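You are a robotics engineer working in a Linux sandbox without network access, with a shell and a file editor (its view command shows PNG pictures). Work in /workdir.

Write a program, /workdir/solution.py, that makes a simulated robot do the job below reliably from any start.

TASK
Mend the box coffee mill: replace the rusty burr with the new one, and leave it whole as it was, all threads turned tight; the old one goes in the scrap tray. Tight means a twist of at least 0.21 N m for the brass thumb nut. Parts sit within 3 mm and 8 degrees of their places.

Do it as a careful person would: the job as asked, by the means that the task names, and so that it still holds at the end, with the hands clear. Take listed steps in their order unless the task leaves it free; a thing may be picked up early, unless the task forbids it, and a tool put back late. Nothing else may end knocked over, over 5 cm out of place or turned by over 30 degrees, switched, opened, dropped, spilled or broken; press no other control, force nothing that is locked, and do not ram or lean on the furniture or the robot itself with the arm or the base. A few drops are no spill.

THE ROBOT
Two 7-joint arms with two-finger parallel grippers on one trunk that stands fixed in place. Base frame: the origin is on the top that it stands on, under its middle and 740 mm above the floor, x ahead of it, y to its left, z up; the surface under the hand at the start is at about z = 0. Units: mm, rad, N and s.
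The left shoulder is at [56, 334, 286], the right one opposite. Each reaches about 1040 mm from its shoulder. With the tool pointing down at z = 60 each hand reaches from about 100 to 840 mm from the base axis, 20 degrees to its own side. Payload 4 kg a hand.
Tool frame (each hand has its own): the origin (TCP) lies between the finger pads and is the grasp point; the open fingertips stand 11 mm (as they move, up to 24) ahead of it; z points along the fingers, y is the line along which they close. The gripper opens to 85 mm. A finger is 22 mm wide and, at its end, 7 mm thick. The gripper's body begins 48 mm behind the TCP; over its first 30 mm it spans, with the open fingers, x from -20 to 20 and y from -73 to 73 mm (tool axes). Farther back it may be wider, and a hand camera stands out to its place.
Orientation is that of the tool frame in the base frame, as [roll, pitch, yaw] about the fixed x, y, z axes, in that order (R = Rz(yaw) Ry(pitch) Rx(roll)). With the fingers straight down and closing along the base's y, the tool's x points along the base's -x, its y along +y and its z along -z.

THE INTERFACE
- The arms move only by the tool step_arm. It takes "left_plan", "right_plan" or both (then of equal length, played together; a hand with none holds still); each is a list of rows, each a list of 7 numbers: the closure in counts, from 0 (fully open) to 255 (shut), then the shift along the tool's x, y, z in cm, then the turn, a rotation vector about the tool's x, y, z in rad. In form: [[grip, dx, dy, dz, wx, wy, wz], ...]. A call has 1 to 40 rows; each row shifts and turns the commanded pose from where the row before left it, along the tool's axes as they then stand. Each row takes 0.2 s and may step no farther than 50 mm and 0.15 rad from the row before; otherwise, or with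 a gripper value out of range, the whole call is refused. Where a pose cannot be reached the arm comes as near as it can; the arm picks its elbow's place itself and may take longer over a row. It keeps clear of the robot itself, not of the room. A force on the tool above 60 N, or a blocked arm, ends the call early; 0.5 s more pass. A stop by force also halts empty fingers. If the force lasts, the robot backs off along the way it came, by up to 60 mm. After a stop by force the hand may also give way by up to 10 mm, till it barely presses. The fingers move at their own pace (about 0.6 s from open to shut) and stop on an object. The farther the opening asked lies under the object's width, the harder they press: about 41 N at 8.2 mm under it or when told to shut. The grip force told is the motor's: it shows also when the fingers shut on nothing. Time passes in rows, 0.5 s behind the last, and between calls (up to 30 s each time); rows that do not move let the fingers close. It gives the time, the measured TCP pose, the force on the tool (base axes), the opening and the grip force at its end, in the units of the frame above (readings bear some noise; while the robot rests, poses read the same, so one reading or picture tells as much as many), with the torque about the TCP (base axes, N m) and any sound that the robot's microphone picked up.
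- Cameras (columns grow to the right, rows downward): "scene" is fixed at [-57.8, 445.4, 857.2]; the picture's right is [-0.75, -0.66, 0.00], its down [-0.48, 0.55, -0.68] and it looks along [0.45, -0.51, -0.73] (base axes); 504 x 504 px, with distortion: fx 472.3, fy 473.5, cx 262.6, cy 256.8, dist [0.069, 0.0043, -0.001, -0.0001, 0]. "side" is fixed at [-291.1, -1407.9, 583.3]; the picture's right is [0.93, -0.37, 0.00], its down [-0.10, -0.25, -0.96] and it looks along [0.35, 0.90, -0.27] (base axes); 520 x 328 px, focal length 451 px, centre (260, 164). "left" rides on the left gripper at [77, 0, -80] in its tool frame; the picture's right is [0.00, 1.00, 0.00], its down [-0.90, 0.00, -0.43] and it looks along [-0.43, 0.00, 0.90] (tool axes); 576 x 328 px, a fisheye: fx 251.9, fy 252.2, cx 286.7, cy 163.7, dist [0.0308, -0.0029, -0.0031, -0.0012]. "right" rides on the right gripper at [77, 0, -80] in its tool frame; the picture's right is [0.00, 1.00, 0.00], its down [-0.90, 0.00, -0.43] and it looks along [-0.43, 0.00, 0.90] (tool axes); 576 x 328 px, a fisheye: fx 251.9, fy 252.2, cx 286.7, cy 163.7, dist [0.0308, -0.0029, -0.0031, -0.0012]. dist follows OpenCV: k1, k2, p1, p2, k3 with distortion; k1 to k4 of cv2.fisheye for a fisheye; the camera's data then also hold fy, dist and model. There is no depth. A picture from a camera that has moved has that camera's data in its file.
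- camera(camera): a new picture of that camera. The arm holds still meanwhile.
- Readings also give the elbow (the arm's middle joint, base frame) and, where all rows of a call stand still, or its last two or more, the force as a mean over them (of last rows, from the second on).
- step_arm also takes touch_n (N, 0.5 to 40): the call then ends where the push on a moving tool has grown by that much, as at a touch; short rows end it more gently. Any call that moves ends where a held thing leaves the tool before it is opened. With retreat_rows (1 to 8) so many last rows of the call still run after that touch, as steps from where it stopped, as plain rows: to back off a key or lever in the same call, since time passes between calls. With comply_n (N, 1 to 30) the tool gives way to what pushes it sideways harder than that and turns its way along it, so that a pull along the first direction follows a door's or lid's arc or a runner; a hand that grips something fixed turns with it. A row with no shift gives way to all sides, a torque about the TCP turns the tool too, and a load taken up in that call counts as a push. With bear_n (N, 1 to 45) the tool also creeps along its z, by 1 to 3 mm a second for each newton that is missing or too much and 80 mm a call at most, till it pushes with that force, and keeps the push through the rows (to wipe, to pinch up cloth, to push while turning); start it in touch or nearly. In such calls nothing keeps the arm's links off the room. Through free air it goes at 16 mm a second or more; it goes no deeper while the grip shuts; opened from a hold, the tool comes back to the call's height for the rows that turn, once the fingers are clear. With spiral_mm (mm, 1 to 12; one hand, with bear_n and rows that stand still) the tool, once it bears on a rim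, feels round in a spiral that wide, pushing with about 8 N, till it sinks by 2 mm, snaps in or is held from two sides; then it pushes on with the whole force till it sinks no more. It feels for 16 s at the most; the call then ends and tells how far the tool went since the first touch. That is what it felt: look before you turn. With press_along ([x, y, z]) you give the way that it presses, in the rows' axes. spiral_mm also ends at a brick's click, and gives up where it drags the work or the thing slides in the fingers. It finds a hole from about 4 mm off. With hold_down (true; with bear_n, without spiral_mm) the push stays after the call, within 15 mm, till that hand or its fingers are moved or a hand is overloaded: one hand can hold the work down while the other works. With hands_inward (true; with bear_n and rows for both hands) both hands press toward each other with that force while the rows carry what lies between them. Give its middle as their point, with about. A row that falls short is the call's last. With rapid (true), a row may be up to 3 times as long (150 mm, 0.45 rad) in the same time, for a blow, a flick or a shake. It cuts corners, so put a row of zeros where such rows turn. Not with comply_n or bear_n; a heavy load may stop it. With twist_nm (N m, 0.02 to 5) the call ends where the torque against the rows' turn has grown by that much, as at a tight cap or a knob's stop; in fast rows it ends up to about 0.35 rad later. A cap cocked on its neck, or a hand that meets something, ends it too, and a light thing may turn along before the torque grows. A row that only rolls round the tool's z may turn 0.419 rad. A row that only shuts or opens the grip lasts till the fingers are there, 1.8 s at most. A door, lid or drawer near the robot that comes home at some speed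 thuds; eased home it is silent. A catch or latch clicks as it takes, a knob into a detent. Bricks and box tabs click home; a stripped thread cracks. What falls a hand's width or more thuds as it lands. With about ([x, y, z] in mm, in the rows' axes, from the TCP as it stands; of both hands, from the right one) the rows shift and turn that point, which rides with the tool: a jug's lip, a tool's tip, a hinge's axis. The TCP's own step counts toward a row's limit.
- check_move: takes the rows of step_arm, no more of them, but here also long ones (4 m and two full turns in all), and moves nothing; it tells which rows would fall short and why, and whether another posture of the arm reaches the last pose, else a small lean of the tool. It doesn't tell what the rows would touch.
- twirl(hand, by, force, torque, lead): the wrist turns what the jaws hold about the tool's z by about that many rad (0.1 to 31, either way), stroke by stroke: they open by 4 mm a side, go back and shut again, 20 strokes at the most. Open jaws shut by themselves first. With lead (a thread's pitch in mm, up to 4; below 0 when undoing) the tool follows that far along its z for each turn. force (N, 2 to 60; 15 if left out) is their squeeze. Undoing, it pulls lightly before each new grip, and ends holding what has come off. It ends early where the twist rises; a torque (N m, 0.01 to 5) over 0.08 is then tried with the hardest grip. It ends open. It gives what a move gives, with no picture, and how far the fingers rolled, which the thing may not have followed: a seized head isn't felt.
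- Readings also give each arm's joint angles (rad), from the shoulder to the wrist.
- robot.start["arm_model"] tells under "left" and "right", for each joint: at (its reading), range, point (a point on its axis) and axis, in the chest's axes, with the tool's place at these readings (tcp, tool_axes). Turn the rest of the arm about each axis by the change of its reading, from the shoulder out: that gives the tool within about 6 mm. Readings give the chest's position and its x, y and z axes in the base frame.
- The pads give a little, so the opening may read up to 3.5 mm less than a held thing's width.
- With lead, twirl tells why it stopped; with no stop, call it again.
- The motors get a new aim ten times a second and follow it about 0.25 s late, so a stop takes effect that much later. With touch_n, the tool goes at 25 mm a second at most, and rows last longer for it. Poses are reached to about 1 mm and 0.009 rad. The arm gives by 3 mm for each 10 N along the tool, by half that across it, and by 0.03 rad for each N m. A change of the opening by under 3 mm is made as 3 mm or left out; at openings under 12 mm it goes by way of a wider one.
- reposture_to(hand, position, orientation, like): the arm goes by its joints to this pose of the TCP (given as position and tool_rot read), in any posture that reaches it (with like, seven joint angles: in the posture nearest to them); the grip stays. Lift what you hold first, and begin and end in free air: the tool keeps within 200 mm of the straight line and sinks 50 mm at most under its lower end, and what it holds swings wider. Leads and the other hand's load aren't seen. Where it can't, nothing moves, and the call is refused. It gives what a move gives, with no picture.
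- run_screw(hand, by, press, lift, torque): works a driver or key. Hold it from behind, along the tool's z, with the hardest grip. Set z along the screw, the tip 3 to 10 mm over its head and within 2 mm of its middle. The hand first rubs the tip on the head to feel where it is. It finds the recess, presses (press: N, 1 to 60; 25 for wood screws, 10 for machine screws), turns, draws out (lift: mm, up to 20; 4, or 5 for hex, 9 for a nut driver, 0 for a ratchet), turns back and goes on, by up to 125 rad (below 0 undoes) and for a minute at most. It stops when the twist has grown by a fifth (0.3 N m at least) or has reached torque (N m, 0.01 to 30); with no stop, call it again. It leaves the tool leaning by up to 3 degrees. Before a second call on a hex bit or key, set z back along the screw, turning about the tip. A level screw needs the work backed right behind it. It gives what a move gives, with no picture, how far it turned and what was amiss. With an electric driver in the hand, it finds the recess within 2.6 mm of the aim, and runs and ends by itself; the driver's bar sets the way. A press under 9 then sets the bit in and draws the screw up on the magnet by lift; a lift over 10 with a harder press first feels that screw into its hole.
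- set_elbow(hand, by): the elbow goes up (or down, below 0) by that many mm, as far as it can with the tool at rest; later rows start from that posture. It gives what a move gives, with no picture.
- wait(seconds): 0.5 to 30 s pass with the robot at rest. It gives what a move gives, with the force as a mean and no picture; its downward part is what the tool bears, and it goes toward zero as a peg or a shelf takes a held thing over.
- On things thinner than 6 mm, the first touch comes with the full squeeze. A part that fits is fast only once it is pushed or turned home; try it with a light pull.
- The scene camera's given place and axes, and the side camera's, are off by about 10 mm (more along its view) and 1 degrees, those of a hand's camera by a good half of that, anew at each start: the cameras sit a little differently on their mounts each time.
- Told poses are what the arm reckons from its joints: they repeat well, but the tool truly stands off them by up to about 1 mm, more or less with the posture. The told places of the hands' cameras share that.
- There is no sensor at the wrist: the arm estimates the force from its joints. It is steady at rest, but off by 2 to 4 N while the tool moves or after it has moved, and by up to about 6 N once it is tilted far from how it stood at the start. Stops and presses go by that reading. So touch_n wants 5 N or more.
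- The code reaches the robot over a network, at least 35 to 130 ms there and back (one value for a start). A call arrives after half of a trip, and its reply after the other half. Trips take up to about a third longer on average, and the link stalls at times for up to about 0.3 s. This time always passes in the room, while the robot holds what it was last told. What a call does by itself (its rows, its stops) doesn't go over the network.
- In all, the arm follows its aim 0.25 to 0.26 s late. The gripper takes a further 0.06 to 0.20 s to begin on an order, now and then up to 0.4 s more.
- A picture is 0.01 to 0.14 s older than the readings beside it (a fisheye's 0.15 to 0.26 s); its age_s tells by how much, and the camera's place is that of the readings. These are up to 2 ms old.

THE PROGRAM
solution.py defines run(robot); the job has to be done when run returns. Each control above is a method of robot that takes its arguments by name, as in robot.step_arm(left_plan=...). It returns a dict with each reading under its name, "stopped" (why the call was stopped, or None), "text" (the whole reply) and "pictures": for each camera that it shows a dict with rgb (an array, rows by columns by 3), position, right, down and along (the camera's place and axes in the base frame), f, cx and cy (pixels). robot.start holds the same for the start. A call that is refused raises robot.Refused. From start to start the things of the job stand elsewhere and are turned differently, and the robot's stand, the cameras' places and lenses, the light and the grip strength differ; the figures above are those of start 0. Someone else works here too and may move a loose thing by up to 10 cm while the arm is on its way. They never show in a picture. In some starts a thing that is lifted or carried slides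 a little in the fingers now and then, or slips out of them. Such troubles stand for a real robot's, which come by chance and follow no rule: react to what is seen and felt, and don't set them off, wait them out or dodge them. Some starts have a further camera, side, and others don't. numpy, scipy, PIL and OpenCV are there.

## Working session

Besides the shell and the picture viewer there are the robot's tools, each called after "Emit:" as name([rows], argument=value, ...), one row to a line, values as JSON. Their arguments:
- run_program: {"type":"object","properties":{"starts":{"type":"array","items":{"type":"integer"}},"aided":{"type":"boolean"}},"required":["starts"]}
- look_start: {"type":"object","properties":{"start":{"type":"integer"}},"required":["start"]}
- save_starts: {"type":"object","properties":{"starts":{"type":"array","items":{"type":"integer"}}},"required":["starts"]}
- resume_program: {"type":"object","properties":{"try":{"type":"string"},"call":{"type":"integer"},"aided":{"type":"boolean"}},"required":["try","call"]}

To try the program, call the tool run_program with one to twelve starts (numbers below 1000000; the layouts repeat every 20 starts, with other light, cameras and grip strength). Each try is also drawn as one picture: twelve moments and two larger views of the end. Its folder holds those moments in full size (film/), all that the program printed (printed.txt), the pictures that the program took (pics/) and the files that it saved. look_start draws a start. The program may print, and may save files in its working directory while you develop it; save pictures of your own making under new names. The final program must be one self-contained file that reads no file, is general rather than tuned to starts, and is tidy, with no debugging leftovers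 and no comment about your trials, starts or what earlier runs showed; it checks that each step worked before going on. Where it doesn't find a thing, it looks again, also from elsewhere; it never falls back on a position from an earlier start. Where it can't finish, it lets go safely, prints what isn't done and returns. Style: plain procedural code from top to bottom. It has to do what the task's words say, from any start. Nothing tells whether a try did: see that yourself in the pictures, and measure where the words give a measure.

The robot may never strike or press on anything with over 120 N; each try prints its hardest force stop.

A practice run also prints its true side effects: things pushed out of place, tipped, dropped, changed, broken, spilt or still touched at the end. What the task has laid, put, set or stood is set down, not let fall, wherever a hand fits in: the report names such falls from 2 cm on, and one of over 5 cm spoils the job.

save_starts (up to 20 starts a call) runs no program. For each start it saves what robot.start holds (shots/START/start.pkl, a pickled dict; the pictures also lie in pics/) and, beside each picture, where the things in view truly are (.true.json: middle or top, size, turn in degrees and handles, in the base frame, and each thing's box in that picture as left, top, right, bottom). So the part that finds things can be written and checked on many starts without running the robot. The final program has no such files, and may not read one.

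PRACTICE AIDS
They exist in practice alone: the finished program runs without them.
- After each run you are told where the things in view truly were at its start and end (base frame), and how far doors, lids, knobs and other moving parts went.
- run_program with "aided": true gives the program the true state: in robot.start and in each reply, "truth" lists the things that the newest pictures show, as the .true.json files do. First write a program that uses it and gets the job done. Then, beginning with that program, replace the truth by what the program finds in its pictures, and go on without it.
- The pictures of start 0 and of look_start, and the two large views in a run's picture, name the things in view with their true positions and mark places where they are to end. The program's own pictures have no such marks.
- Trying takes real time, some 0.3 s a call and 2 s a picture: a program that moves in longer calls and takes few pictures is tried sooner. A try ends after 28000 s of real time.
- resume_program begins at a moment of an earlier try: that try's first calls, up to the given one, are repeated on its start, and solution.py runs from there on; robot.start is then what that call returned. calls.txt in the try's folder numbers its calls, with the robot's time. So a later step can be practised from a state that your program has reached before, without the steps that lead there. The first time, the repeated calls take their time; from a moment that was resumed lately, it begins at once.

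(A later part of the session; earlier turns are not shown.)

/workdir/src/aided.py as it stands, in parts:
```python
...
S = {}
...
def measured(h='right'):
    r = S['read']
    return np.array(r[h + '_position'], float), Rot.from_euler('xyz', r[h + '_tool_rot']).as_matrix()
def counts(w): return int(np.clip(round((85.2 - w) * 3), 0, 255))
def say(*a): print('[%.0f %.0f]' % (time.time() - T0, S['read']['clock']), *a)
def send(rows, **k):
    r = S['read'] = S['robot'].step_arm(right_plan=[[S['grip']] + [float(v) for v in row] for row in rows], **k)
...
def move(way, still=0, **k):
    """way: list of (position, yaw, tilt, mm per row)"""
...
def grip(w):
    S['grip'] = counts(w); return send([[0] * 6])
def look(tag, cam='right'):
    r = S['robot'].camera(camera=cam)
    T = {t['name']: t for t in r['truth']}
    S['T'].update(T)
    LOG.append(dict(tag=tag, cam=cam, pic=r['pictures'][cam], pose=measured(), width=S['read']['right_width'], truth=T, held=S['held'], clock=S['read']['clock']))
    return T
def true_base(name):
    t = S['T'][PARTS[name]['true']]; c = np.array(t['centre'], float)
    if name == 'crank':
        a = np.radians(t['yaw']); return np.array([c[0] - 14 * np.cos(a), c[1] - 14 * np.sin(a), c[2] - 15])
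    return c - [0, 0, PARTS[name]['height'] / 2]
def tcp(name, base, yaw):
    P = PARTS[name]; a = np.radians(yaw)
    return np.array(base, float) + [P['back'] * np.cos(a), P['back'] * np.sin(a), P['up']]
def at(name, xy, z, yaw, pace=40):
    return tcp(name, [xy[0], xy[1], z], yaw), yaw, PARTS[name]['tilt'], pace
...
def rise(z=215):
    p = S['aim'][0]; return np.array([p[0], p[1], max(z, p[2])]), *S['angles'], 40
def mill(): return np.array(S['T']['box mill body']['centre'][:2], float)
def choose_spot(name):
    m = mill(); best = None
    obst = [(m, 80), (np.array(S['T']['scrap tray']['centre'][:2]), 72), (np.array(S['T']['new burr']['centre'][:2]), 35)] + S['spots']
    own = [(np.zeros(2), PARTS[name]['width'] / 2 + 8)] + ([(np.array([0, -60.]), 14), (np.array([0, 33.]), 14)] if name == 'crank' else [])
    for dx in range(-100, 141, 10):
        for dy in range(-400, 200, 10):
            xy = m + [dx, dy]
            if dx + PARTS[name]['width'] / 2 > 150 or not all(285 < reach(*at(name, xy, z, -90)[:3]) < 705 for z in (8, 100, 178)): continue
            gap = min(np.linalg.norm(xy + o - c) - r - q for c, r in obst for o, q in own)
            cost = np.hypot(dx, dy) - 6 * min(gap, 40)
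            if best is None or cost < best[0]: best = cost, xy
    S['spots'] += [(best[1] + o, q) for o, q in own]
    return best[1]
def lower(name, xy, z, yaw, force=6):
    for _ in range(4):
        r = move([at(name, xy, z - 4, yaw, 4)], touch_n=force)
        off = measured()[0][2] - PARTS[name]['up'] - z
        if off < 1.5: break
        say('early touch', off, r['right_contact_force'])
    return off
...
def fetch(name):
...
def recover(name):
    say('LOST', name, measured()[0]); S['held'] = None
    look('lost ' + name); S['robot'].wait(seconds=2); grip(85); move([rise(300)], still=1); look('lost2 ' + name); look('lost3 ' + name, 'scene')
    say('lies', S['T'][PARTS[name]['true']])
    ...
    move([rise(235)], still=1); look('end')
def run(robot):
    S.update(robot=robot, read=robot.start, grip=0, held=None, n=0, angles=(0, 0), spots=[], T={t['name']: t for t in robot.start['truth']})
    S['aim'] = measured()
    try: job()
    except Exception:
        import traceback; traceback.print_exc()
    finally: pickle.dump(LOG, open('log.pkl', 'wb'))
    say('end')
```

Emit:
run_program(starts=[1,7], aided=true)

```text
start 1: the program ran to its end; ended at 420 s after 249 calls; force stops 0; side effects: none; picture: runs/015_start1/film.png
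truly, at the start (base frame, mm): new burr middle [208.0, -63.0, 20.0], turned 28.0 degrees; grinding ring middle [265.0, 180.0, 79.0], turned -90.0 degrees; brass hopper middle [265.0, 180.0, 110.0], turned -90.0 degrees; spacer sleeve middle [265.0, 180.0, 118.0], turned -90.0 degrees; crank handle middle [265.0, 166.0, 149.0], turned -90.0 degrees; brass thumb nut middle [265.0, 180.0, 157.0], turned -90.0 degrees; scrap tray inside top [305.0, -150.0, 12.0], turned -90.0 degrees; scrap tray middle [305.0, -150.0, 20.0], turned -90.0 degrees; box coffee mill leaflet middle [559.0, 199.0, 133.0], turned -90.0 degrees; box mill body middle [265.0, 180.0, 84.0], turned -90.0 degrees; box mill drawer middle [258.0, 180.0, 31.0], slid to 0.0 (shut 0.0, open 60.0); green board middle [285.0, 180.0, 4.0], turned -90.0 degrees; instant coffee jar lid middle [870.0, 370.0, 256.0], turned 180.0 degrees
truly, at the end (base frame, mm): new burr middle [265.0, 181.0, 78.0], turned -25.0 degrees; grinding ring middle [265.0, 182.0, 79.0], turned -106.0 degrees; brass hopper middle [265.0, 180.0, 110.0], turned -107.0 degrees; spacer sleeve middle [265.0, 180.0, 118.0], turned -108.0 degrees; crank handle middle [261.0, 167.0, 148.0], turned -108.0 degrees; brass thumb nut middle [265.0, 180.0, 156.0], turned -54.0 degrees; rusty burr middle [304.0, -149.0, 24.0], turned -80.0 degrees; scrap tray inside top [305.0, -150.0, 12.0], turned -90.0 degrees; box mill body middle [265.0, 180.0, 84.0], turned -107.0 degrees; box mill drawer middle [258.0, 182.0, 31.0], slid to 0.0 (shut 0.0, open 60.0); green board middle [285.0, 180.0, 4.0], turned -90.0 degrees; box coffee mill leaflet middle [559.0, 199.0, 133.0], turned -90.0 degrees; scrap tray middle [305.0, -150.0, 20.0], turned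 -90.0 degrees
truly, parts that move: box mill drawer slides from 0 (shut) to 60 (open) mm: 0 at the start, 0 to 0 on the way, 0 at the end
 29.5
[352 157] set down sleeve 0.10000000000000142
[366 167] grasp hopper 79.9 28.0 [0.7, 1.6, 0.5]
[376 171] in hand hopper [-0.2 -0.2  0. ] tilt 0 w 79.9 28.3
[381 174] set down hopper 0.20000000000000284
[397 183] grasp ring 56.2 32.1 [-0.5, 1.4, -0.3]
[408 188] in hand ring [-0.1 -0.2  0.7] tilt 0 w 56.2 32.5
[414 191] set down ring -0.6999999999999993
[430 200] grasp old burr 36.7 29.8 [0.5, 0.3, 0.2]
[442 205] in hand old burr [-0.5  0.6  0.7] tilt 0 w 36.7 30.5
[449 208] set down old burr -0.3999999999999986
[463 217] grasp new burr 36.7 30.5 [0.9, 0.0, 0.5]
[471 221] in hand new burr [-0.5  0.1 -0.1] tilt 0 w 36.7 29.8
[476 224] insert new burr 80.6 [0.2, 1.0, -1.0]
[487 228] insert new burr -0.20000000000000284 [-0.8, 1.1, 1.1]
[493 231] seated new burr [265.0, 181.0, 78.0] -8.0 0
[503 238] grasp ring 56.2 29.6 [1.2, 1.7, -1.4]
[510 241] in hand ring [-0.8 -1.   0.8] tilt 0 w 56.2 29.8
[520 247] insert ring -0.5 [0.1, -0.7, 3.7]
[527 250] seated ring [264.0, 182.0, 79.0] -89.0 0
[538 257] grasp hopper 79.9 30.1 [-1.2, 0.8, 1.1]
[546 260] in hand hopper [-0.5 -1.4 -0.2] tilt 0 w 79.9 30.3
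[555 266] insert hopper 0.09999999999999432 [-1.2, 0.6, 0.4]
[560 268] seated hopper [265.0, 180.0, 110.0] -90.0 0
[568 274] grasp sleeve 20.2 30.5 [-2.2, 1.7, 0.1]
[576 277] in hand sleeve [ 0.1 -1.  -0.3] tilt 0 w 20.2 30.4
[587 282] insert sleeve -0.4000000000000057 [-1.0, -0.3, 1.4]
[592 284] seated sleeve [265.0, 180.0, 118.0] -90.0 0
[603 290] grasp crank 22.0 29.1 [-0.4, 1.0, 0.0]
[611 294] in hand crank [-0.1 -0.3  0. ] tilt 0 w 22.0 28.8
[619 297] insert crank -0.19999999999998863 [-1.9, -0.4, 5.6]
[626 300] seated crank [265.0, 166.0, 149.0] -90.0 0
[635 306] grasp nut 27.7 29.8 [-0.1, 0.9, 0.4]
[641 309] in hand nut [-0.3 -0.5  0. ] tilt 0 w 27.7 30.4
[652 314] nut touch 155.2
[654 315] pre 155.2 [-3.0, -3.5, 4.5]
[673 320] do 0 153.9 [-1.4, -4.1, 2.4] [-0.05, -0.14, 0.2] False
[710 334] do 1 152.7 [0.5, -1.6, 0.0] [-0.03, 0.08, 0.0] False
[745 348] do 2 151.5 [-0.4, 0.9, -2.2] [-0.23, -0.03, 0.0] False
[783 363] do 3 150.4 [-1.0, -0.8, 1.1] [-0.2, -0.03, -0.01] False
[815 376] do 4 149.8 [-0.2, -1.8, -1.1] [0.06, 0.1, -0.02] False
[848 390] do 5 148.8 [0.9, -2.3, 0.4] [-0.14, -0.15, 0.05] False
[933 417] twist [0.0, 0.0, -0.03, -0.02, -0.02, 0.04, -0.11, -0.02, 0.07, 0.0, 0.05, 0.05, 0.07, -0.02, 0.1, 0.07, 0.14, 0.32, 0.36, 0.57]
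[935 417] [([265.0, 180.0, 156.0], -54.0), ([261.0, 167.0, 148.0], -107.0), ([265.0, 180.0, 84.0], -107.0)]
[943 420] end

start 7: the program ran to its end; ended at 315 s after 199 calls; force stops 0; side effects: none; picture: runs/015_start7/film.png
truly, at the start (base frame, mm): new burr middle [213.0, -226.0, 20.0], turned -136.0 degrees; grinding ring middle [265.0, 80.0, 79.0], turned -90.0 degrees; brass hopper middle [265.0, 80.0, 110.0], turned -90.0 degrees; spacer sleeve middle [265.0, 80.0, 118.0], turned -90.0 degrees; crank handle middle [265.0, 66.0, 149.0], turned -90.0 degrees; brass thumb nut middle [265.0, 80.0, 157.0], turned -90.0 degrees; scrap tray inside top [305.0, -250.0, 12.0], turned -90.0 degrees; scrap tray middle [305.0, -250.0, 20.0], turned -90.0 degrees; box coffee mill leaflet middle [557.0, 22.0, 133.0], turned -90.0 degrees; box mill body middle [265.0, 80.0, 84.0], turned -90.0 degrees; box mill drawer middle [258.0, 80.0, 31.0], slid to 0.0 (shut 0.0, open 60.0); green board middle [285.0, 80.0, 4.0], turned -90.0 degrees; blue napkin middle [284.0, -471.0, 25.0], its own corners [[300.0, -439.0, 1.0], [394.0, -479.0, 1.0], [316.0, -420.0, 36.0], [164.0, -452.0, 30.0]], 18% lying open
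truly, at the end (base frame, mm): new burr middle [265.0, 80.0, 78.0], turned -170.0 degrees; grinding ring middle [265.0, 81.0, 79.0], turned -96.0 degrees; brass hopper middle [265.0, 79.0, 110.0], turned -83.0 degrees; spacer sleeve middle [265.0, 80.0, 118.0], turned -90.0 degrees; crank handle middle [414.0, 11.0, 19.0], turned -102.0 degrees; brass thumb nut middle [174.0, -29.0, 17.0], turned -139.0 degrees; rusty burr middle [305.0, -249.0, 24.0], turned -96.0 degrees; scrap tray inside top [305.0, -250.0, 12.0], turned -90.0 degrees; box coffee mill leaflet middle [557.0, 22.0, 133.0], turned -90.0 degrees; green board middle [285.0, 80.0, 4.0], turned -90.0 degrees; box mill body middle [265.0, 80.0, 84.0], turned -89.0 degrees; box mill drawer middle [258.0, 79.0, 31.0], slid to 0.0 (shut 0.0, open 60.0); scrap tray middle [305.0, -250.0, 20.0], turned -90.0 degrees; grey board middle [491.0, 0.0, -221.0], turned -90.0 degrees; carrier post middle [606.0, -190.0, -151.0], turned -90.0 degrees; tea towel middle [755.0, 236.0, -63.0], its own corners [[770.0, 146.0, -166.0], [764.0, 326.0, -149.0], [747.0, 320.0, -179.0], [757.0, 145.0, -165.0]], 11% lying open
truly, parts that move: box mill drawer slides from 0 (shut) to 60 (open) mm: 0 at the start, 0 to 0 on the way, 0 at the end
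 5.5]
[446 205] in hand old burr [-0.2  1.2  0.7] tilt 0 w 36.4 30.6
[452 207] set down old burr -0.3999999999999986
[467 216] grasp new burr 36.4 29.4 [2.0, 0.2, 6.1]
[475 220] in hand new burr [ 0.   0.1 -0.1] tilt 0 w 36.4 30.1
[490 227] insert new burr 0.09999999999999432 [1.8, -1.4, 5.4]
[496 230] seated new burr [265.0, 80.0, 78.0] -170.0 0
[502 232] MOVED ring [385. 151.   8.] [392. 107.   8.]
[511 239] grasp ring 55.7 31.4 [3.0, -1.1, 6.0]
[518 242] in hand ring [0.  0.7 0.4] tilt 0 w 55.7 31.5
[529 248] insert ring -0.29999999999999716 [1.1, -0.5, 1.5]
[536 251] seated ring [265.0, 81.0, 79.0] -96.0 0
[549 260] grasp hopper 79.5 36.7 [-0.4, 0.7, 1.3]
[557 263] in hand hopper [-0.1 -1.  -0.7] tilt 0 w 79.2 35.0
[570 268] insert hopper 0.7999999999999972 [1.5, -0.4, 3.8]
[576 270] seated hopper [265.0, 79.0, 110.0] -83.0 0
[586 276] grasp sleeve 19.9 32.0 [-0.3, -0.5, 1.0]
[594 280] in hand sleeve [-0.2 -0.3 -0.7] tilt 0 w 19.9 32.3
[605 284] insert sleeve 0.19999999999998863 [0.9, -1.2, 3.1]
[610 286] seated sleeve [265.0, 80.0, 118.0] -90.0 0
[620 293] grasp crank 22.1 31.3 [0.2, 1.6, 2.6]
[622 294] NOTE ['stopped in row 4 (right hand): the held thing left the tool; the commanded pose is now the measured one'] [393.0, 8.6, 119.1] 12.9
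[622 294] LOST crank [393.    8.6 119.1]
[632 300] lies {'name': 'crank handle', 'centre': [395.0, 0.0, 23.0], 'size': [119.0, 24.0, 30.0], 'yaw': -86.0, 'tilt': 0, 'foot_top_z': [8.0, 38.0]}
[639 306] grasp crank 22.1 33.2 [0.4, -0.3, 0.8]
[642 307] NOTE ['stopped in row 6 (right hand): the held thing left the tool; the commanded pose is now the measured one'] [393.6, 14.3, 155.9] 12.3
[642 307] LOST crank [393.6  14.3 155.9]
[652 313] lies {'name': 'crank handle', 'centre': [414.0, 11.0, 19.0], 'size': [119.0, 24.0, 30.0], 'yaw': -102.0, 'tilt': 90, 'foot_top_z': [6.0, 32.0]}
[656 315] TIPPED {'name': 'crank handle', 'centre': [414.0, 11.0, 19.0], 'size': [119.0, 24.0, 30.0], 'yaw': -102.0, 'tilt': 90, 'foot_top_z': [6.0, 32.0]}
Traceback (most recent call last):
  File "solution.py", line 235, in run
    try: job()
         ~~~^^
  File "solution.py", line 209, in job
    fetch(name)
    ~~~~~^^^^^^
  File "solution.py", line 142, in fetch
    if S['T'][PARTS[name]['true']]['tilt'] > 20: say('TIPPED', S['T'][PARTS[name]['true']]); raise RuntimeError('tipped')
                                                                                             ^^^^^^^^^^^^^^^^^^^^^^^^^^^^
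RuntimeError: tipped
[656 315] end
```

```bash
cd /workdir; cut -c1-170 runs/015_start1/printed.txt | head -12; echo; cut -c1-230 runs/015_start7/printed.txt | head -48 | grep -v -e "set down" -e undo -e grasp
```

```text
[24 13] joints [1.669, 0.78, 0.977, 1.274, -0.632, 1.4, -0.737] -286.74203723287235
[71 26] undo 0 ([0.9, -0.8, -3.8], np.float64(0.0)) [1.1, -2.7, -4.7] [0.4 0.1 1.1] [0.668, 0.977, -1.197, 1.281, 0.892, 1.443, 1.955] 27.7
[113 42] undo 1 ([0.7, 1.1, -6.8], np.float64(0.0)) [-1.2, 0.4, -8.6] [0.5 0.2 1. ] [0.653, 1.019, -1.283, 1.285, 0.963, 1.487, 1.906] 27.7
[144 57] undo 2 ([0.4, 1.6, -6.4], np.float64(0.0)) [-2.8, 1.3, -6.8] [ 0.5 -0.1  1.2] [0.651, 1.021, -1.29, 1.281, 0.963, 1.492, 1.911] 28.1
[173 72] undo 3 ([0.5, 2.2, -7.1], np.float64(0.0)) [-3.1, 1.5, -7.2] [ 0.  -0.3  1.4] [0.649, 1.021, -1.295, 1.281, 0.965, 1.496, 1.913] 27.4
[207 87] undo 4 ([-1.4, 2.0, -8.4], np.float64(0.0)) [-2.1, 1.0, -7.2] [ 0.2 -0.1  1.2] [0.649, 1.021, -1.299, 1.283, 0.969, 1.497, 1.909] 27.7
[240 102] undo 5 ([1.7, 1.4, -7.4], np.float64(0.09999999999999432)) [-2.1, 1.6, -7.5] [-0.2 -0.6  1.1] [0.67, 0.956, -1.178, 1.281, 0.867, 1.433, 1.963] 28.1
[275 117] undo 6 ([-0.9, 1.1, -6.6], np.float64(0.0)) [-0.9, 1.3, 0.1] [ 0.2 -0.4  4.3] [0.667, 0.955, -1.183, 1.274, 0.864, 1.44, 1.965] 27.7
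[278 118] pull [-0.9, 0.9, 0.0] 6.5
[292 124] in hand nut [-0.1  0.   0.2] tilt 0 w 27.7 30.0
[299 127] set down nut 0.29999999999999716
[314 136] grasp crank 22.0 29.3 [-0.8, 1.3, -1.7]

[28 16] joints [1.391, 0.45, 0.421, 1.614, -0.195, 1.119, -0.92] -276.25690958197833
[280 117] pull [-0.5, 0.8, -1.2] 6.599999999999994
[294 123] in hand nut [ 0.3  0.4 -0.8] tilt 0 w 27.7 29.8
[323 138] in hand crank [ 0.2 -0.1 -0.8] tilt 2 w 22.1 30.5
[348 153] in hand sleeve [-0.3 -1.   0.4] tilt 0 w 19.9 31.8
[377 170] in hand hopper [-0.2  0.6 -0.4] tilt 0 w 79.5 35.9
[410 187] in hand ring [-0.1  1.6  0. ] tilt 0 w 55.7 33.6
[446 205] in hand old burr [-0.2  1.2  0.7] tilt 0 w 36.4 30.6
[475 220] in hand new burr [ 0.   0.1 -0.1] tilt 0 w 36.4 30.1
[490 227] insert new burr 0.09999999999999432 [1.8, -1.4, 5.4]
[496 230] seated new burr [265.0, 80.0, 78.0] -170.0 0
[502 232] MOVED ring [385. 151.   8.] [392. 107.   8.]
[518 242] in hand ring [0.  0.7 0.4] tilt 0 w 55.7 31.5
[529 248] insert ring -0.29999999999999716 [1.1, -0.5, 1.5]
[536 251] seated ring [265.0, 81.0, 79.0] -96.0 0
[557 263] in hand hopper [-0.1 -1.  -0.7] tilt 0 w 79.2 35.0
[570 268] insert hopper 0.7999999999999972 [1.5, -0.4, 3.8]
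[576 270] seated hopper [265.0, 79.0, 110.0] -83.0 0
[594 280] in hand sleeve [-0.2 -0.3 -0.7] tilt 0 w 19.9 32.3
[605 284] insert sleeve 0.19999999999998863 [0.9, -1.2, 3.1]
[610 286] seated sleeve [265.0, 80.0, 118.0] -90.0 0
[622 294] NOTE ['stopped in row 4 (right hand): the held thing left the tool; the commanded pose is now the measured one'] [393.0, 8.6, 119.1] 12.9
[622 294] LOST crank [393.    8.6 119.1]
[632 300] lies {'name': 'crank handle', 'centre': [395.0, 0.0, 23.0], 'size': [119.0, 24.0, 30.0], 'yaw': -86.0, 'tilt': 0, 'foot_top_z': [8.0, 38.0]}
```

```bash
cd /workdir/src; python3 - <<'E'
s=open('aided.py').read()
i=s.index("    m = mill()\n    move([([m[0], m[1], 235]"); j=s.index("def run(robot)")
s=s[:i]+'''    name = 'new burr'; home = true_base(name)[:2]; out = []
    for k in range(10):
        t = S['T']['new burr']
        try:
            if t['tilt'] > 20:
                c = np.array(t['centre'], float)
                if c[2] < 0: break
                move([rise(150), ([c[0], c[1], 110], -90, 0, 40)], still=1); look('tipped'); move([([c[0], c[1], 110], -30, 20, 40)], still=1); look('tipped'); break
            yaw = fetch(name); p = S['aim'][0]; t0 = S['read']['clock']
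            move([at(name, home, 176, yaw, 25), at(name, home + [60, 40], 176, yaw, 30), at(name, home, 176, yaw, 30), at(name, home, 30, yaw, 30)], still=1)
            look('hover'); d = tcp(name, true_base(name), yaw) - measured()[0]
            out.append('ok' if np.abs(d).max() < 1.8 and S['T']['new burr']['tilt'] < 2 else 'slid %s %s' % (d, S['T']['new burr']['tilt']))
            move([at(name, home, 18, yaw, 20)]); lower(name, home, 8, yaw); S['held'] = None; grip(52)
            S['T']['new burr']['centre'][2] = 20
        except Lost:
            z = measured()[0][2]; dt = S['read']['clock'] - t0; recover(name); t = S['T']['new burr']
            out.append('LOST z %.0f dt %.1f -> %s tilt %s' % (z, dt, np.array(t['centre']) - [*home, 0], t['tilt']))
    print('RESULT', out)
'''+s[j:]
s=s.replace("def say(*a): print(","def say(*a):\n  if 0: print(")
open('../solution.py','w').write(s)
E
```

```text
(no output)
```

Emit:
run_program(starts=[7,2,3,4,5,6], aided=true)

```text
start 7: the program ran to its end; ended at 142 s after 107 calls; force stops 0; side effects: none; picture: runs/016_start7/film.png
truly, at the start (base frame, mm): new burr middle [213.0, -226.0, 20.0], turned -136.0 degrees; grinding ring middle [265.0, 80.0, 79.0], turned -90.0 degrees; brass hopper middle [265.0, 80.0, 110.0], turned -90.0 degrees; spacer sleeve middle [265.0, 80.0, 118.0], turned -90.0 degrees; crank handle middle [265.0, 66.0, 149.0], turned -90.0 degrees; brass thumb nut middle [265.0, 80.0, 157.0], turned -90.0 degrees; scrap tray inside top [305.0, -250.0, 12.0], turned -90.0 degrees; scrap tray middle [305.0, -250.0, 20.0], turned -90.0 degrees; box coffee mill leaflet middle [557.0, 22.0, 133.0], turned -90.0 degrees; box mill body middle [265.0, 80.0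, 84.0], turned -90.0 degrees; box mill drawer middle [258.0, 80.0, 31.0], slid to 0.0 (shut 0.0, open 60.0); green board middle [285.0, 80.0, 4.0], turned -90.0 degrees; blue napkin middle [284.0, -471.0, 25.0], its own corners [[300.0, -439.0, 1.0], [394.0, -479.0, 1.0], [316.0, -420.0, 36.0], [164.0, -452.0, 30.0]], 18% lying open
truly, at the end (base frame, mm): new burr middle [213.0, -226.0, 20.0], turned -130.0 degrees; grinding ring middle [265.0, 80.0, 79.0], turned -90.0 degrees; brass hopper middle [265.0, 80.0, 110.0], turned -90.0 degrees; spacer sleeve middle [265.0, 80.0, 118.0], turned -90.0 degrees; crank handle middle [265.0, 66.0, 149.0], turned -90.0 degrees; brass thumb nut middle [265.0, 80.0, 157.0], turned -90.0 degrees; scrap tray inside top [305.0, -250.0, 12.0], turned -90.0 degrees; scrap tray middle [305.0, -250.0, 20.0], turned -90.0 degrees; blue napkin middle [284.0, -471.0, 25.0], its own corners [[300.0, -439.0, 1.0], [394.0, -479.0, 1.0], [316.0, -420.0, 36.0], [164.0, -452.0, 30.0]], 18% lying open; box mill drawer middle [258.0, 80.0, 31.0], slid to 0.0 (shut 0.0, open 60.0); box mill body middle [265.0, 80.0, 84.0], turned -90.0 degrees; green board middle [285.0, 80.0, 4.0], turned -90.0 degrees; box coffee mill leaflet middle [557.0, 22.0, 133.0], turned -90.0 degrees; carrier post middle [606.0, -190.0, -151.0], turned -90.0 degrees; grey board middle [491.0, 0.0, -221.0], turned -90.0 degrees
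truly, parts that move: box mill drawer slides from 0 (shut) to 60 (open) mm: 0 at the start, 0 to 0 on the way, 0 at the end
RESULT ['ok', 'ok', 'ok', 'ok', 'ok', 'ok', 'ok', 'ok', 'ok', 'ok']

start 2: the program ran to its end; ended at 140 s after 103 calls; force stops 0; side effects: none; picture: runs/016_start2/film.png
truly, at the start (base frame, mm): new burr middle [269.0, 14.0, 20.0], turned 86.0 degrees; grinding ring middle [315.0, 130.0, 79.0], turned -90.0 degrees; brass hopper middle [315.0, 130.0, 110.0], turned -90.0 degrees; spacer sleeve middle [315.0, 130.0, 118.0], turned -90.0 degrees; crank handle middle [315.0, 116.0, 149.0], turned -90.0 degrees; brass thumb nut middle [315.0, 130.0, 157.0], turned -90.0 degrees; scrap tray inside top [273.0, -176.0, 12.0], turned -171.0 degrees; box mill body middle [315.0, 130.0, 84.0], turned -90.0 degrees; scrap tray middle [273.0, -176.0, 20.0], turned -171.0 degrees; box mill drawer middle [308.0, 130.0, 31.0], slid to 0.0 (shut 0.0, open 60.0); green board middle [335.0, 130.0, 4.0], turned -90.0 degrees; box coffee mill leaflet middle [610.0, 118.0, 133.0], turned -90.0 degrees
truly, at the end (base frame, mm): new burr middle [268.0, 14.0, 20.0], turned 91.0 degrees; grinding ring middle [315.0, 130.0, 79.0], turned -90.0 degrees; brass hopper middle [315.0, 130.0, 110.0], turned -90.0 degrees; spacer sleeve middle [315.0, 130.0, 118.0], turned -90.0 degrees; crank handle middle [315.0, 116.0, 149.0], turned -90.0 degrees; brass thumb nut middle [315.0, 130.0, 157.0], turned -90.0 degrees; scrap tray inside top [273.0, -176.0, 12.0], turned -171.0 degrees; box mill drawer middle [308.0, 130.0, 31.0], slid to 0.0 (shut 0.0, open 60.0); box mill body middle [315.0, 130.0, 84.0], turned -90.0 degrees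; green board middle [335.0, 130.0, 4.0], turned -90.0 degrees; scrap tray middle [273.0, -176.0, 20.0], turned -171.0 degrees; box coffee mill leaflet middle [610.0, 118.0, 133.0], turned -90.0 degrees; grey board middle [541.0, 50.0, -221.0], turned -90.0 degrees; wicker basket middle [215.0, -280.0, -222.0], turned -90.0 degrees; blue napkin middle [334.0, -421.0, 25.0], its own corners [[350.0, -389.0, 1.0], [444.0, -429.0, 1.0], [366.0, -370.0, 36.0], [214.0, -402.0, 30.0]], 18% lying open
truly, parts that move: box mill drawer slides from 0 (shut) to 60 (open) mm: 0 at the start, 0 to 0 on the way, 0 at the end
RESULT ['ok', 'ok', 'ok', 'ok', 'ok', 'ok', 'ok', 'ok', 'ok', 'ok']

start 3: the program ran to its end; ended at 132 s after 109 calls; force stops 0; side effects: none; picture: runs/016_start3/film.png
truly, at the start (base frame, mm): new burr middle [204.0, 53.0, 20.0], turned -123.0 degrees; grinding ring middle [265.0, 180.0, 79.0], turned -90.0 degrees; brass hopper middle [265.0, 180.0, 110.0], turned -90.0 degrees; spacer sleeve middle [265.0, 180.0, 118.0], turned -90.0 degrees; crank handle middle [265.0, 166.0, 149.0], turned -90.0 degrees; brass thumb nut middle [265.0, 180.0, 157.0], turned -90.0 degrees; scrap tray inside top [227.0, -93.0, 12.0], turned 70.0 degrees; box coffee mill leaflet middle [554.0, 159.0, 133.0], turned -91.0 degrees; box mill body middle [265.0, 180.0, 84.0], turned -90.0 degrees; box mill drawer middle [258.0, 180.0, 31.0], slid to 0.0 (shut 0.0, open 60.0); green board middle [285.0, 180.0, 4.0], turned -90.0 degrees; scrap tray middle [227.0, -93.0, 20.0], turned 70.0 degrees
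truly, at the end (base frame, mm): new burr middle [210.0, 58.0, 20.0], turned -105.0 degrees; grinding ring middle [265.0, 180.0, 79.0], turned -90.0 degrees; brass hopper middle [265.0, 180.0, 110.0], turned -90.0 degrees; spacer sleeve middle [265.0, 180.0, 118.0], turned -90.0 degrees; crank handle middle [265.0, 166.0, 149.0], turned -90.0 degrees; brass thumb nut middle [265.0, 180.0, 157.0], turned -90.0 degrees; scrap tray inside top [227.0, -93.0, 12.0], turned 70.0 degrees; box mill body middle [265.0, 180.0, 84.0], turned -90.0 degrees; box mill drawer middle [258.0, 180.0, 31.0], slid to 0.0 (shut 0.0, open 60.0); scrap tray middle [227.0, -93.0, 20.0], turned 70.0 degrees; green board middle [285.0, 180.0, 4.0], turned -90.0 degrees; box coffee mill leaflet middle [554.0, 159.0, 133.0], turned -91.0 degrees
truly, parts that move: box mill drawer slides from 0 (shut) to 60 (open) mm: 0 at the start, 0 to 0 on the way, 0 at the end
RESULT ['ok', 'ok', 'ok', 'ok', 'ok', 'LOST z 124 dt 1.2 -> [-7. -5. 20.] tilt 0', 'ok', 'ok', 'LOST z 204 dt 2.3 -> [24. 14. 20.] tilt 0', 'LOST z 137 dt 1.5 -> [ 6.  5. 20.] tilt 0']

start 4: the program ran to its end; ended at 141 s after 105 calls; force stops 0; side effects: none; picture: runs/016_start4/film.png
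truly, at the start (base frame, mm): new burr middle [210.0, 97.0, 20.0], turned -49.0 degrees; grinding ring middle [265.0, 230.0, 79.0], turned -90.0 degrees; brass hopper middle [265.0, 230.0, 110.0], turned -90.0 degrees; spacer sleeve middle [265.0, 230.0, 118.0], turned -90.0 degrees; crank handle middle [265.0, 216.0, 149.0], turned -90.0 degrees; brass thumb nut middle [265.0, 230.0, 157.0], turned -90.0 degrees; scrap tray inside top [305.0, -100.0, 12.0], turned -90.0 degrees; scrap tray middle [305.0, -100.0, 20.0], turned -90.0 degrees; box coffee mill leaflet middle [550.0, 230.0, 133.0], turned -90.0 degrees; box mill body middle [265.0, 230.0, 84.0], turned -90.0 degrees; box mill drawer middle [258.0, 230.0, 31.0], slid to 0.0 (shut 0.0, open 60.0); green board middle [285.0, 230.0, 4.0], turned -90.0 degrees; instant coffee jar lid middle [870.0, 420.0, 256.0], turned 180.0 degrees; instant coffee jar middle [870.0, 420.0, 190.0], turned 180.0 degrees; blue napkin middle [284.0, -321.0, 25.0], its own corners [[300.0, -289.0, 1.0], [394.0, -329.0, 1.0], [316.0, -270.0, 36.0], [164.0, -302.0, 30.0]], 18% lying open
truly, at the end (base frame, mm): new burr middle [210.0, 97.0, 20.0], turned -42.0 degrees; grinding ring middle [265.0, 230.0, 79.0], turned -90.0 degrees; brass hopper middle [265.0, 230.0, 110.0], turned -90.0 degrees; spacer sleeve middle [265.0, 230.0, 118.0], turned -90.0 degrees; crank handle middle [265.0, 216.0, 149.0], turned -90.0 degrees; brass thumb nut middle [265.0, 230.0, 157.0], turned -90.0 degrees; scrap tray inside top [305.0, -100.0, 12.0], turned -90.0 degrees; box mill drawer middle [258.0, 230.0, 31.0], slid to 0.0 (shut 0.0, open 60.0); box mill body middle [265.0, 230.0, 84.0], turned -90.0 degrees; green board middle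 [285.0, 230.0, 4.0], turned -90.0 degrees; scrap tray middle [305.0, -100.0, 20.0], turned -90.0 degrees; box coffee mill leaflet middle [550.0, 230.0, 133.0], turned -90.0 degrees; blue napkin middle [284.0, -321.0, 25.0], its own corners [[300.0, -289.0, 1.0], [394.0, -329.0, 1.0], [316.0, -270.0, 36.0], [164.0, -302.0, 30.0]], 18% lying open
truly, parts that move: box mill drawer slides from 0 (shut) to 60 (open) mm: 0 at the start, 0 to 0 on the way, 0 at the end
RESULT ['ok', 'ok', 'ok', 'LOST z 160 dt 1.6 -> [ 1. -1. 20.] tilt 0', 'ok', 'ok', 'ok', 'ok', 'ok', 'ok']

start 5: the program ran to its end; ended at 136 s after 107 calls; force stops 0; side effects: none; picture: runs/016_start5/film.png
truly, at the start (base frame, mm): new burr middle [255.0, -85.0, 20.0], turned -90.0 degrees; grinding ring middle [315.0, 130.0, 79.0], turned -90.0 degrees; brass hopper middle [315.0, 130.0, 110.0], turned -90.0 degrees; spacer sleeve middle [315.0, 130.0, 118.0], turned -90.0 degrees; crank handle middle [315.0, 116.0, 149.0], turned -90.0 degrees; brass thumb nut middle [315.0, 130.0, 157.0], turned -90.0 degrees; scrap tray inside top [355.0, -200.0, 12.0], turned -90.0 degrees; box coffee mill leaflet middle [600.0, 130.0, 133.0], turned -90.0 degrees; scrap tray middle [355.0, -200.0, 20.0], turned -90.0 degrees; box mill body middle [315.0, 130.0, 84.0], turned -90.0 degrees; box mill drawer middle [308.0, 130.0, 31.0], slid to 0.0 (shut 0.0, open 60.0); green board middle [335.0, 130.0, 4.0], turned -90.0 degrees
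truly, at the end (base frame, mm): new burr middle [242.0, -91.0, 20.0], turned -79.0 degrees; grinding ring middle [315.0, 130.0, 79.0], turned -90.0 degrees; brass hopper middle [315.0, 130.0, 110.0], turned -90.0 degrees; spacer sleeve middle [315.0, 130.0, 118.0], turned -90.0 degrees; crank handle middle [315.0, 116.0, 149.0], turned -90.0 degrees; brass thumb nut middle [315.0, 130.0, 157.0], turned -90.0 degrees; scrap tray inside top [355.0, -200.0, 12.0], turned -90.0 degrees; scrap tray middle [355.0, -200.0, 20.0], turned -90.0 degrees; box mill body middle [315.0, 130.0, 84.0], turned -90.0 degrees; box mill drawer middle [308.0, 130.0, 31.0], slid to 0.0 (shut 0.0, open 60.0); green board middle [335.0, 130.0, 4.0], turned -90.0 degrees; blue napkin middle [334.0, -421.0, 25.0], its own corners [[350.0, -389.0, 1.0], [444.0, -429.0, 1.0], [366.0, -370.0, 36.0], [214.0, -402.0, 30.0]], 18% lying open
truly, parts that move: box mill drawer slides from 0 (shut) to 60 (open) mm: 0 at the start, 0 to 0 on the way, 0 at the end
RESULT ['ok', 'ok', 'ok', 'ok', 'ok', 'ok', 'ok', 'ok', 'LOST z 148 dt 1.5 -> [ 0.  0. 20.] tilt 0', 'LOST z 125 dt 1.4 -> [-13.  -6.  20.] tilt 0']

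start 6: the program ran to its end; ended at 139 s after 103 calls; force stops 0; side effects: none; picture: runs/016_start6/film.png
truly, at the start (base frame, mm): new burr middle [206.0, -70.0, 20.0], turned 160.0 degrees; grinding ring middle [265.0, 180.0, 79.0], turned -90.0 degrees; brass hopper middle [265.0, 180.0, 110.0], turned -90.0 degrees; spacer sleeve middle [265.0, 180.0, 118.0], turned -90.0 degrees; crank handle middle [265.0, 166.0, 149.0], turned -90.0 degrees; brass thumb nut middle [265.0, 180.0, 157.0], turned -90.0 degrees; scrap tray inside top [305.0, -150.0, 12.0], turned -90.0 degrees; scrap tray middle [305.0, -150.0, 20.0], turned -90.0 degrees; box coffee mill leaflet middle [558.0, 231.0, 133.0], turned -90.0 degrees; box mill body middle [265.0, 180.0, 84.0], turned -90.0 degrees; box mill drawer middle [258.0, 180.0, 31.0], slid to 0.0 (shut 0.0, open 60.0); green board middle [285.0, 180.0, 4.0], turned -90.0 degrees
truly, at the end (base frame, mm): new burr middle [206.0, -70.0, 20.0], turned 160.0 degrees; grinding ring middle [265.0, 180.0, 79.0], turned -90.0 degrees; brass hopper middle [265.0, 180.0, 110.0], turned -90.0 degrees; spacer sleeve middle [265.0, 180.0, 118.0], turned -90.0 degrees; crank handle middle [265.0, 166.0, 149.0], turned -90.0 degrees; brass thumb nut middle [265.0, 180.0, 157.0], turned -90.0 degrees; scrap tray inside top [305.0, -150.0, 12.0], turned -90.0 degrees; scrap tray middle [305.0, -150.0, 20.0], turned -90.0 degrees; box mill drawer middle [258.0, 180.0, 31.0], slid to 0.0 (shut 0.0, open 60.0); box mill body middle [265.0, 180.0, 84.0], turned -90.0 degrees; green board middle [285.0, 180.0, 4.0], turned -90.0 degrees; blue napkin middle [284.0, -371.0, 25.0], its own corners [[300.0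, -339.0, 1.0], [394.0, -379.0, 1.0], [316.0, -320.0, 36.0], [164.0, -352.0, 30.0]], 18% lying open
truly, parts that move: box mill drawer slides from 0 (shut) to 60 (open) mm: 0 at the start, 0 to 0 on the way, 0 at the end
RESULT ['ok', 'ok', 'ok', 'ok', 'ok', 'ok', 'ok', 'ok', 'ok', 'ok']
```

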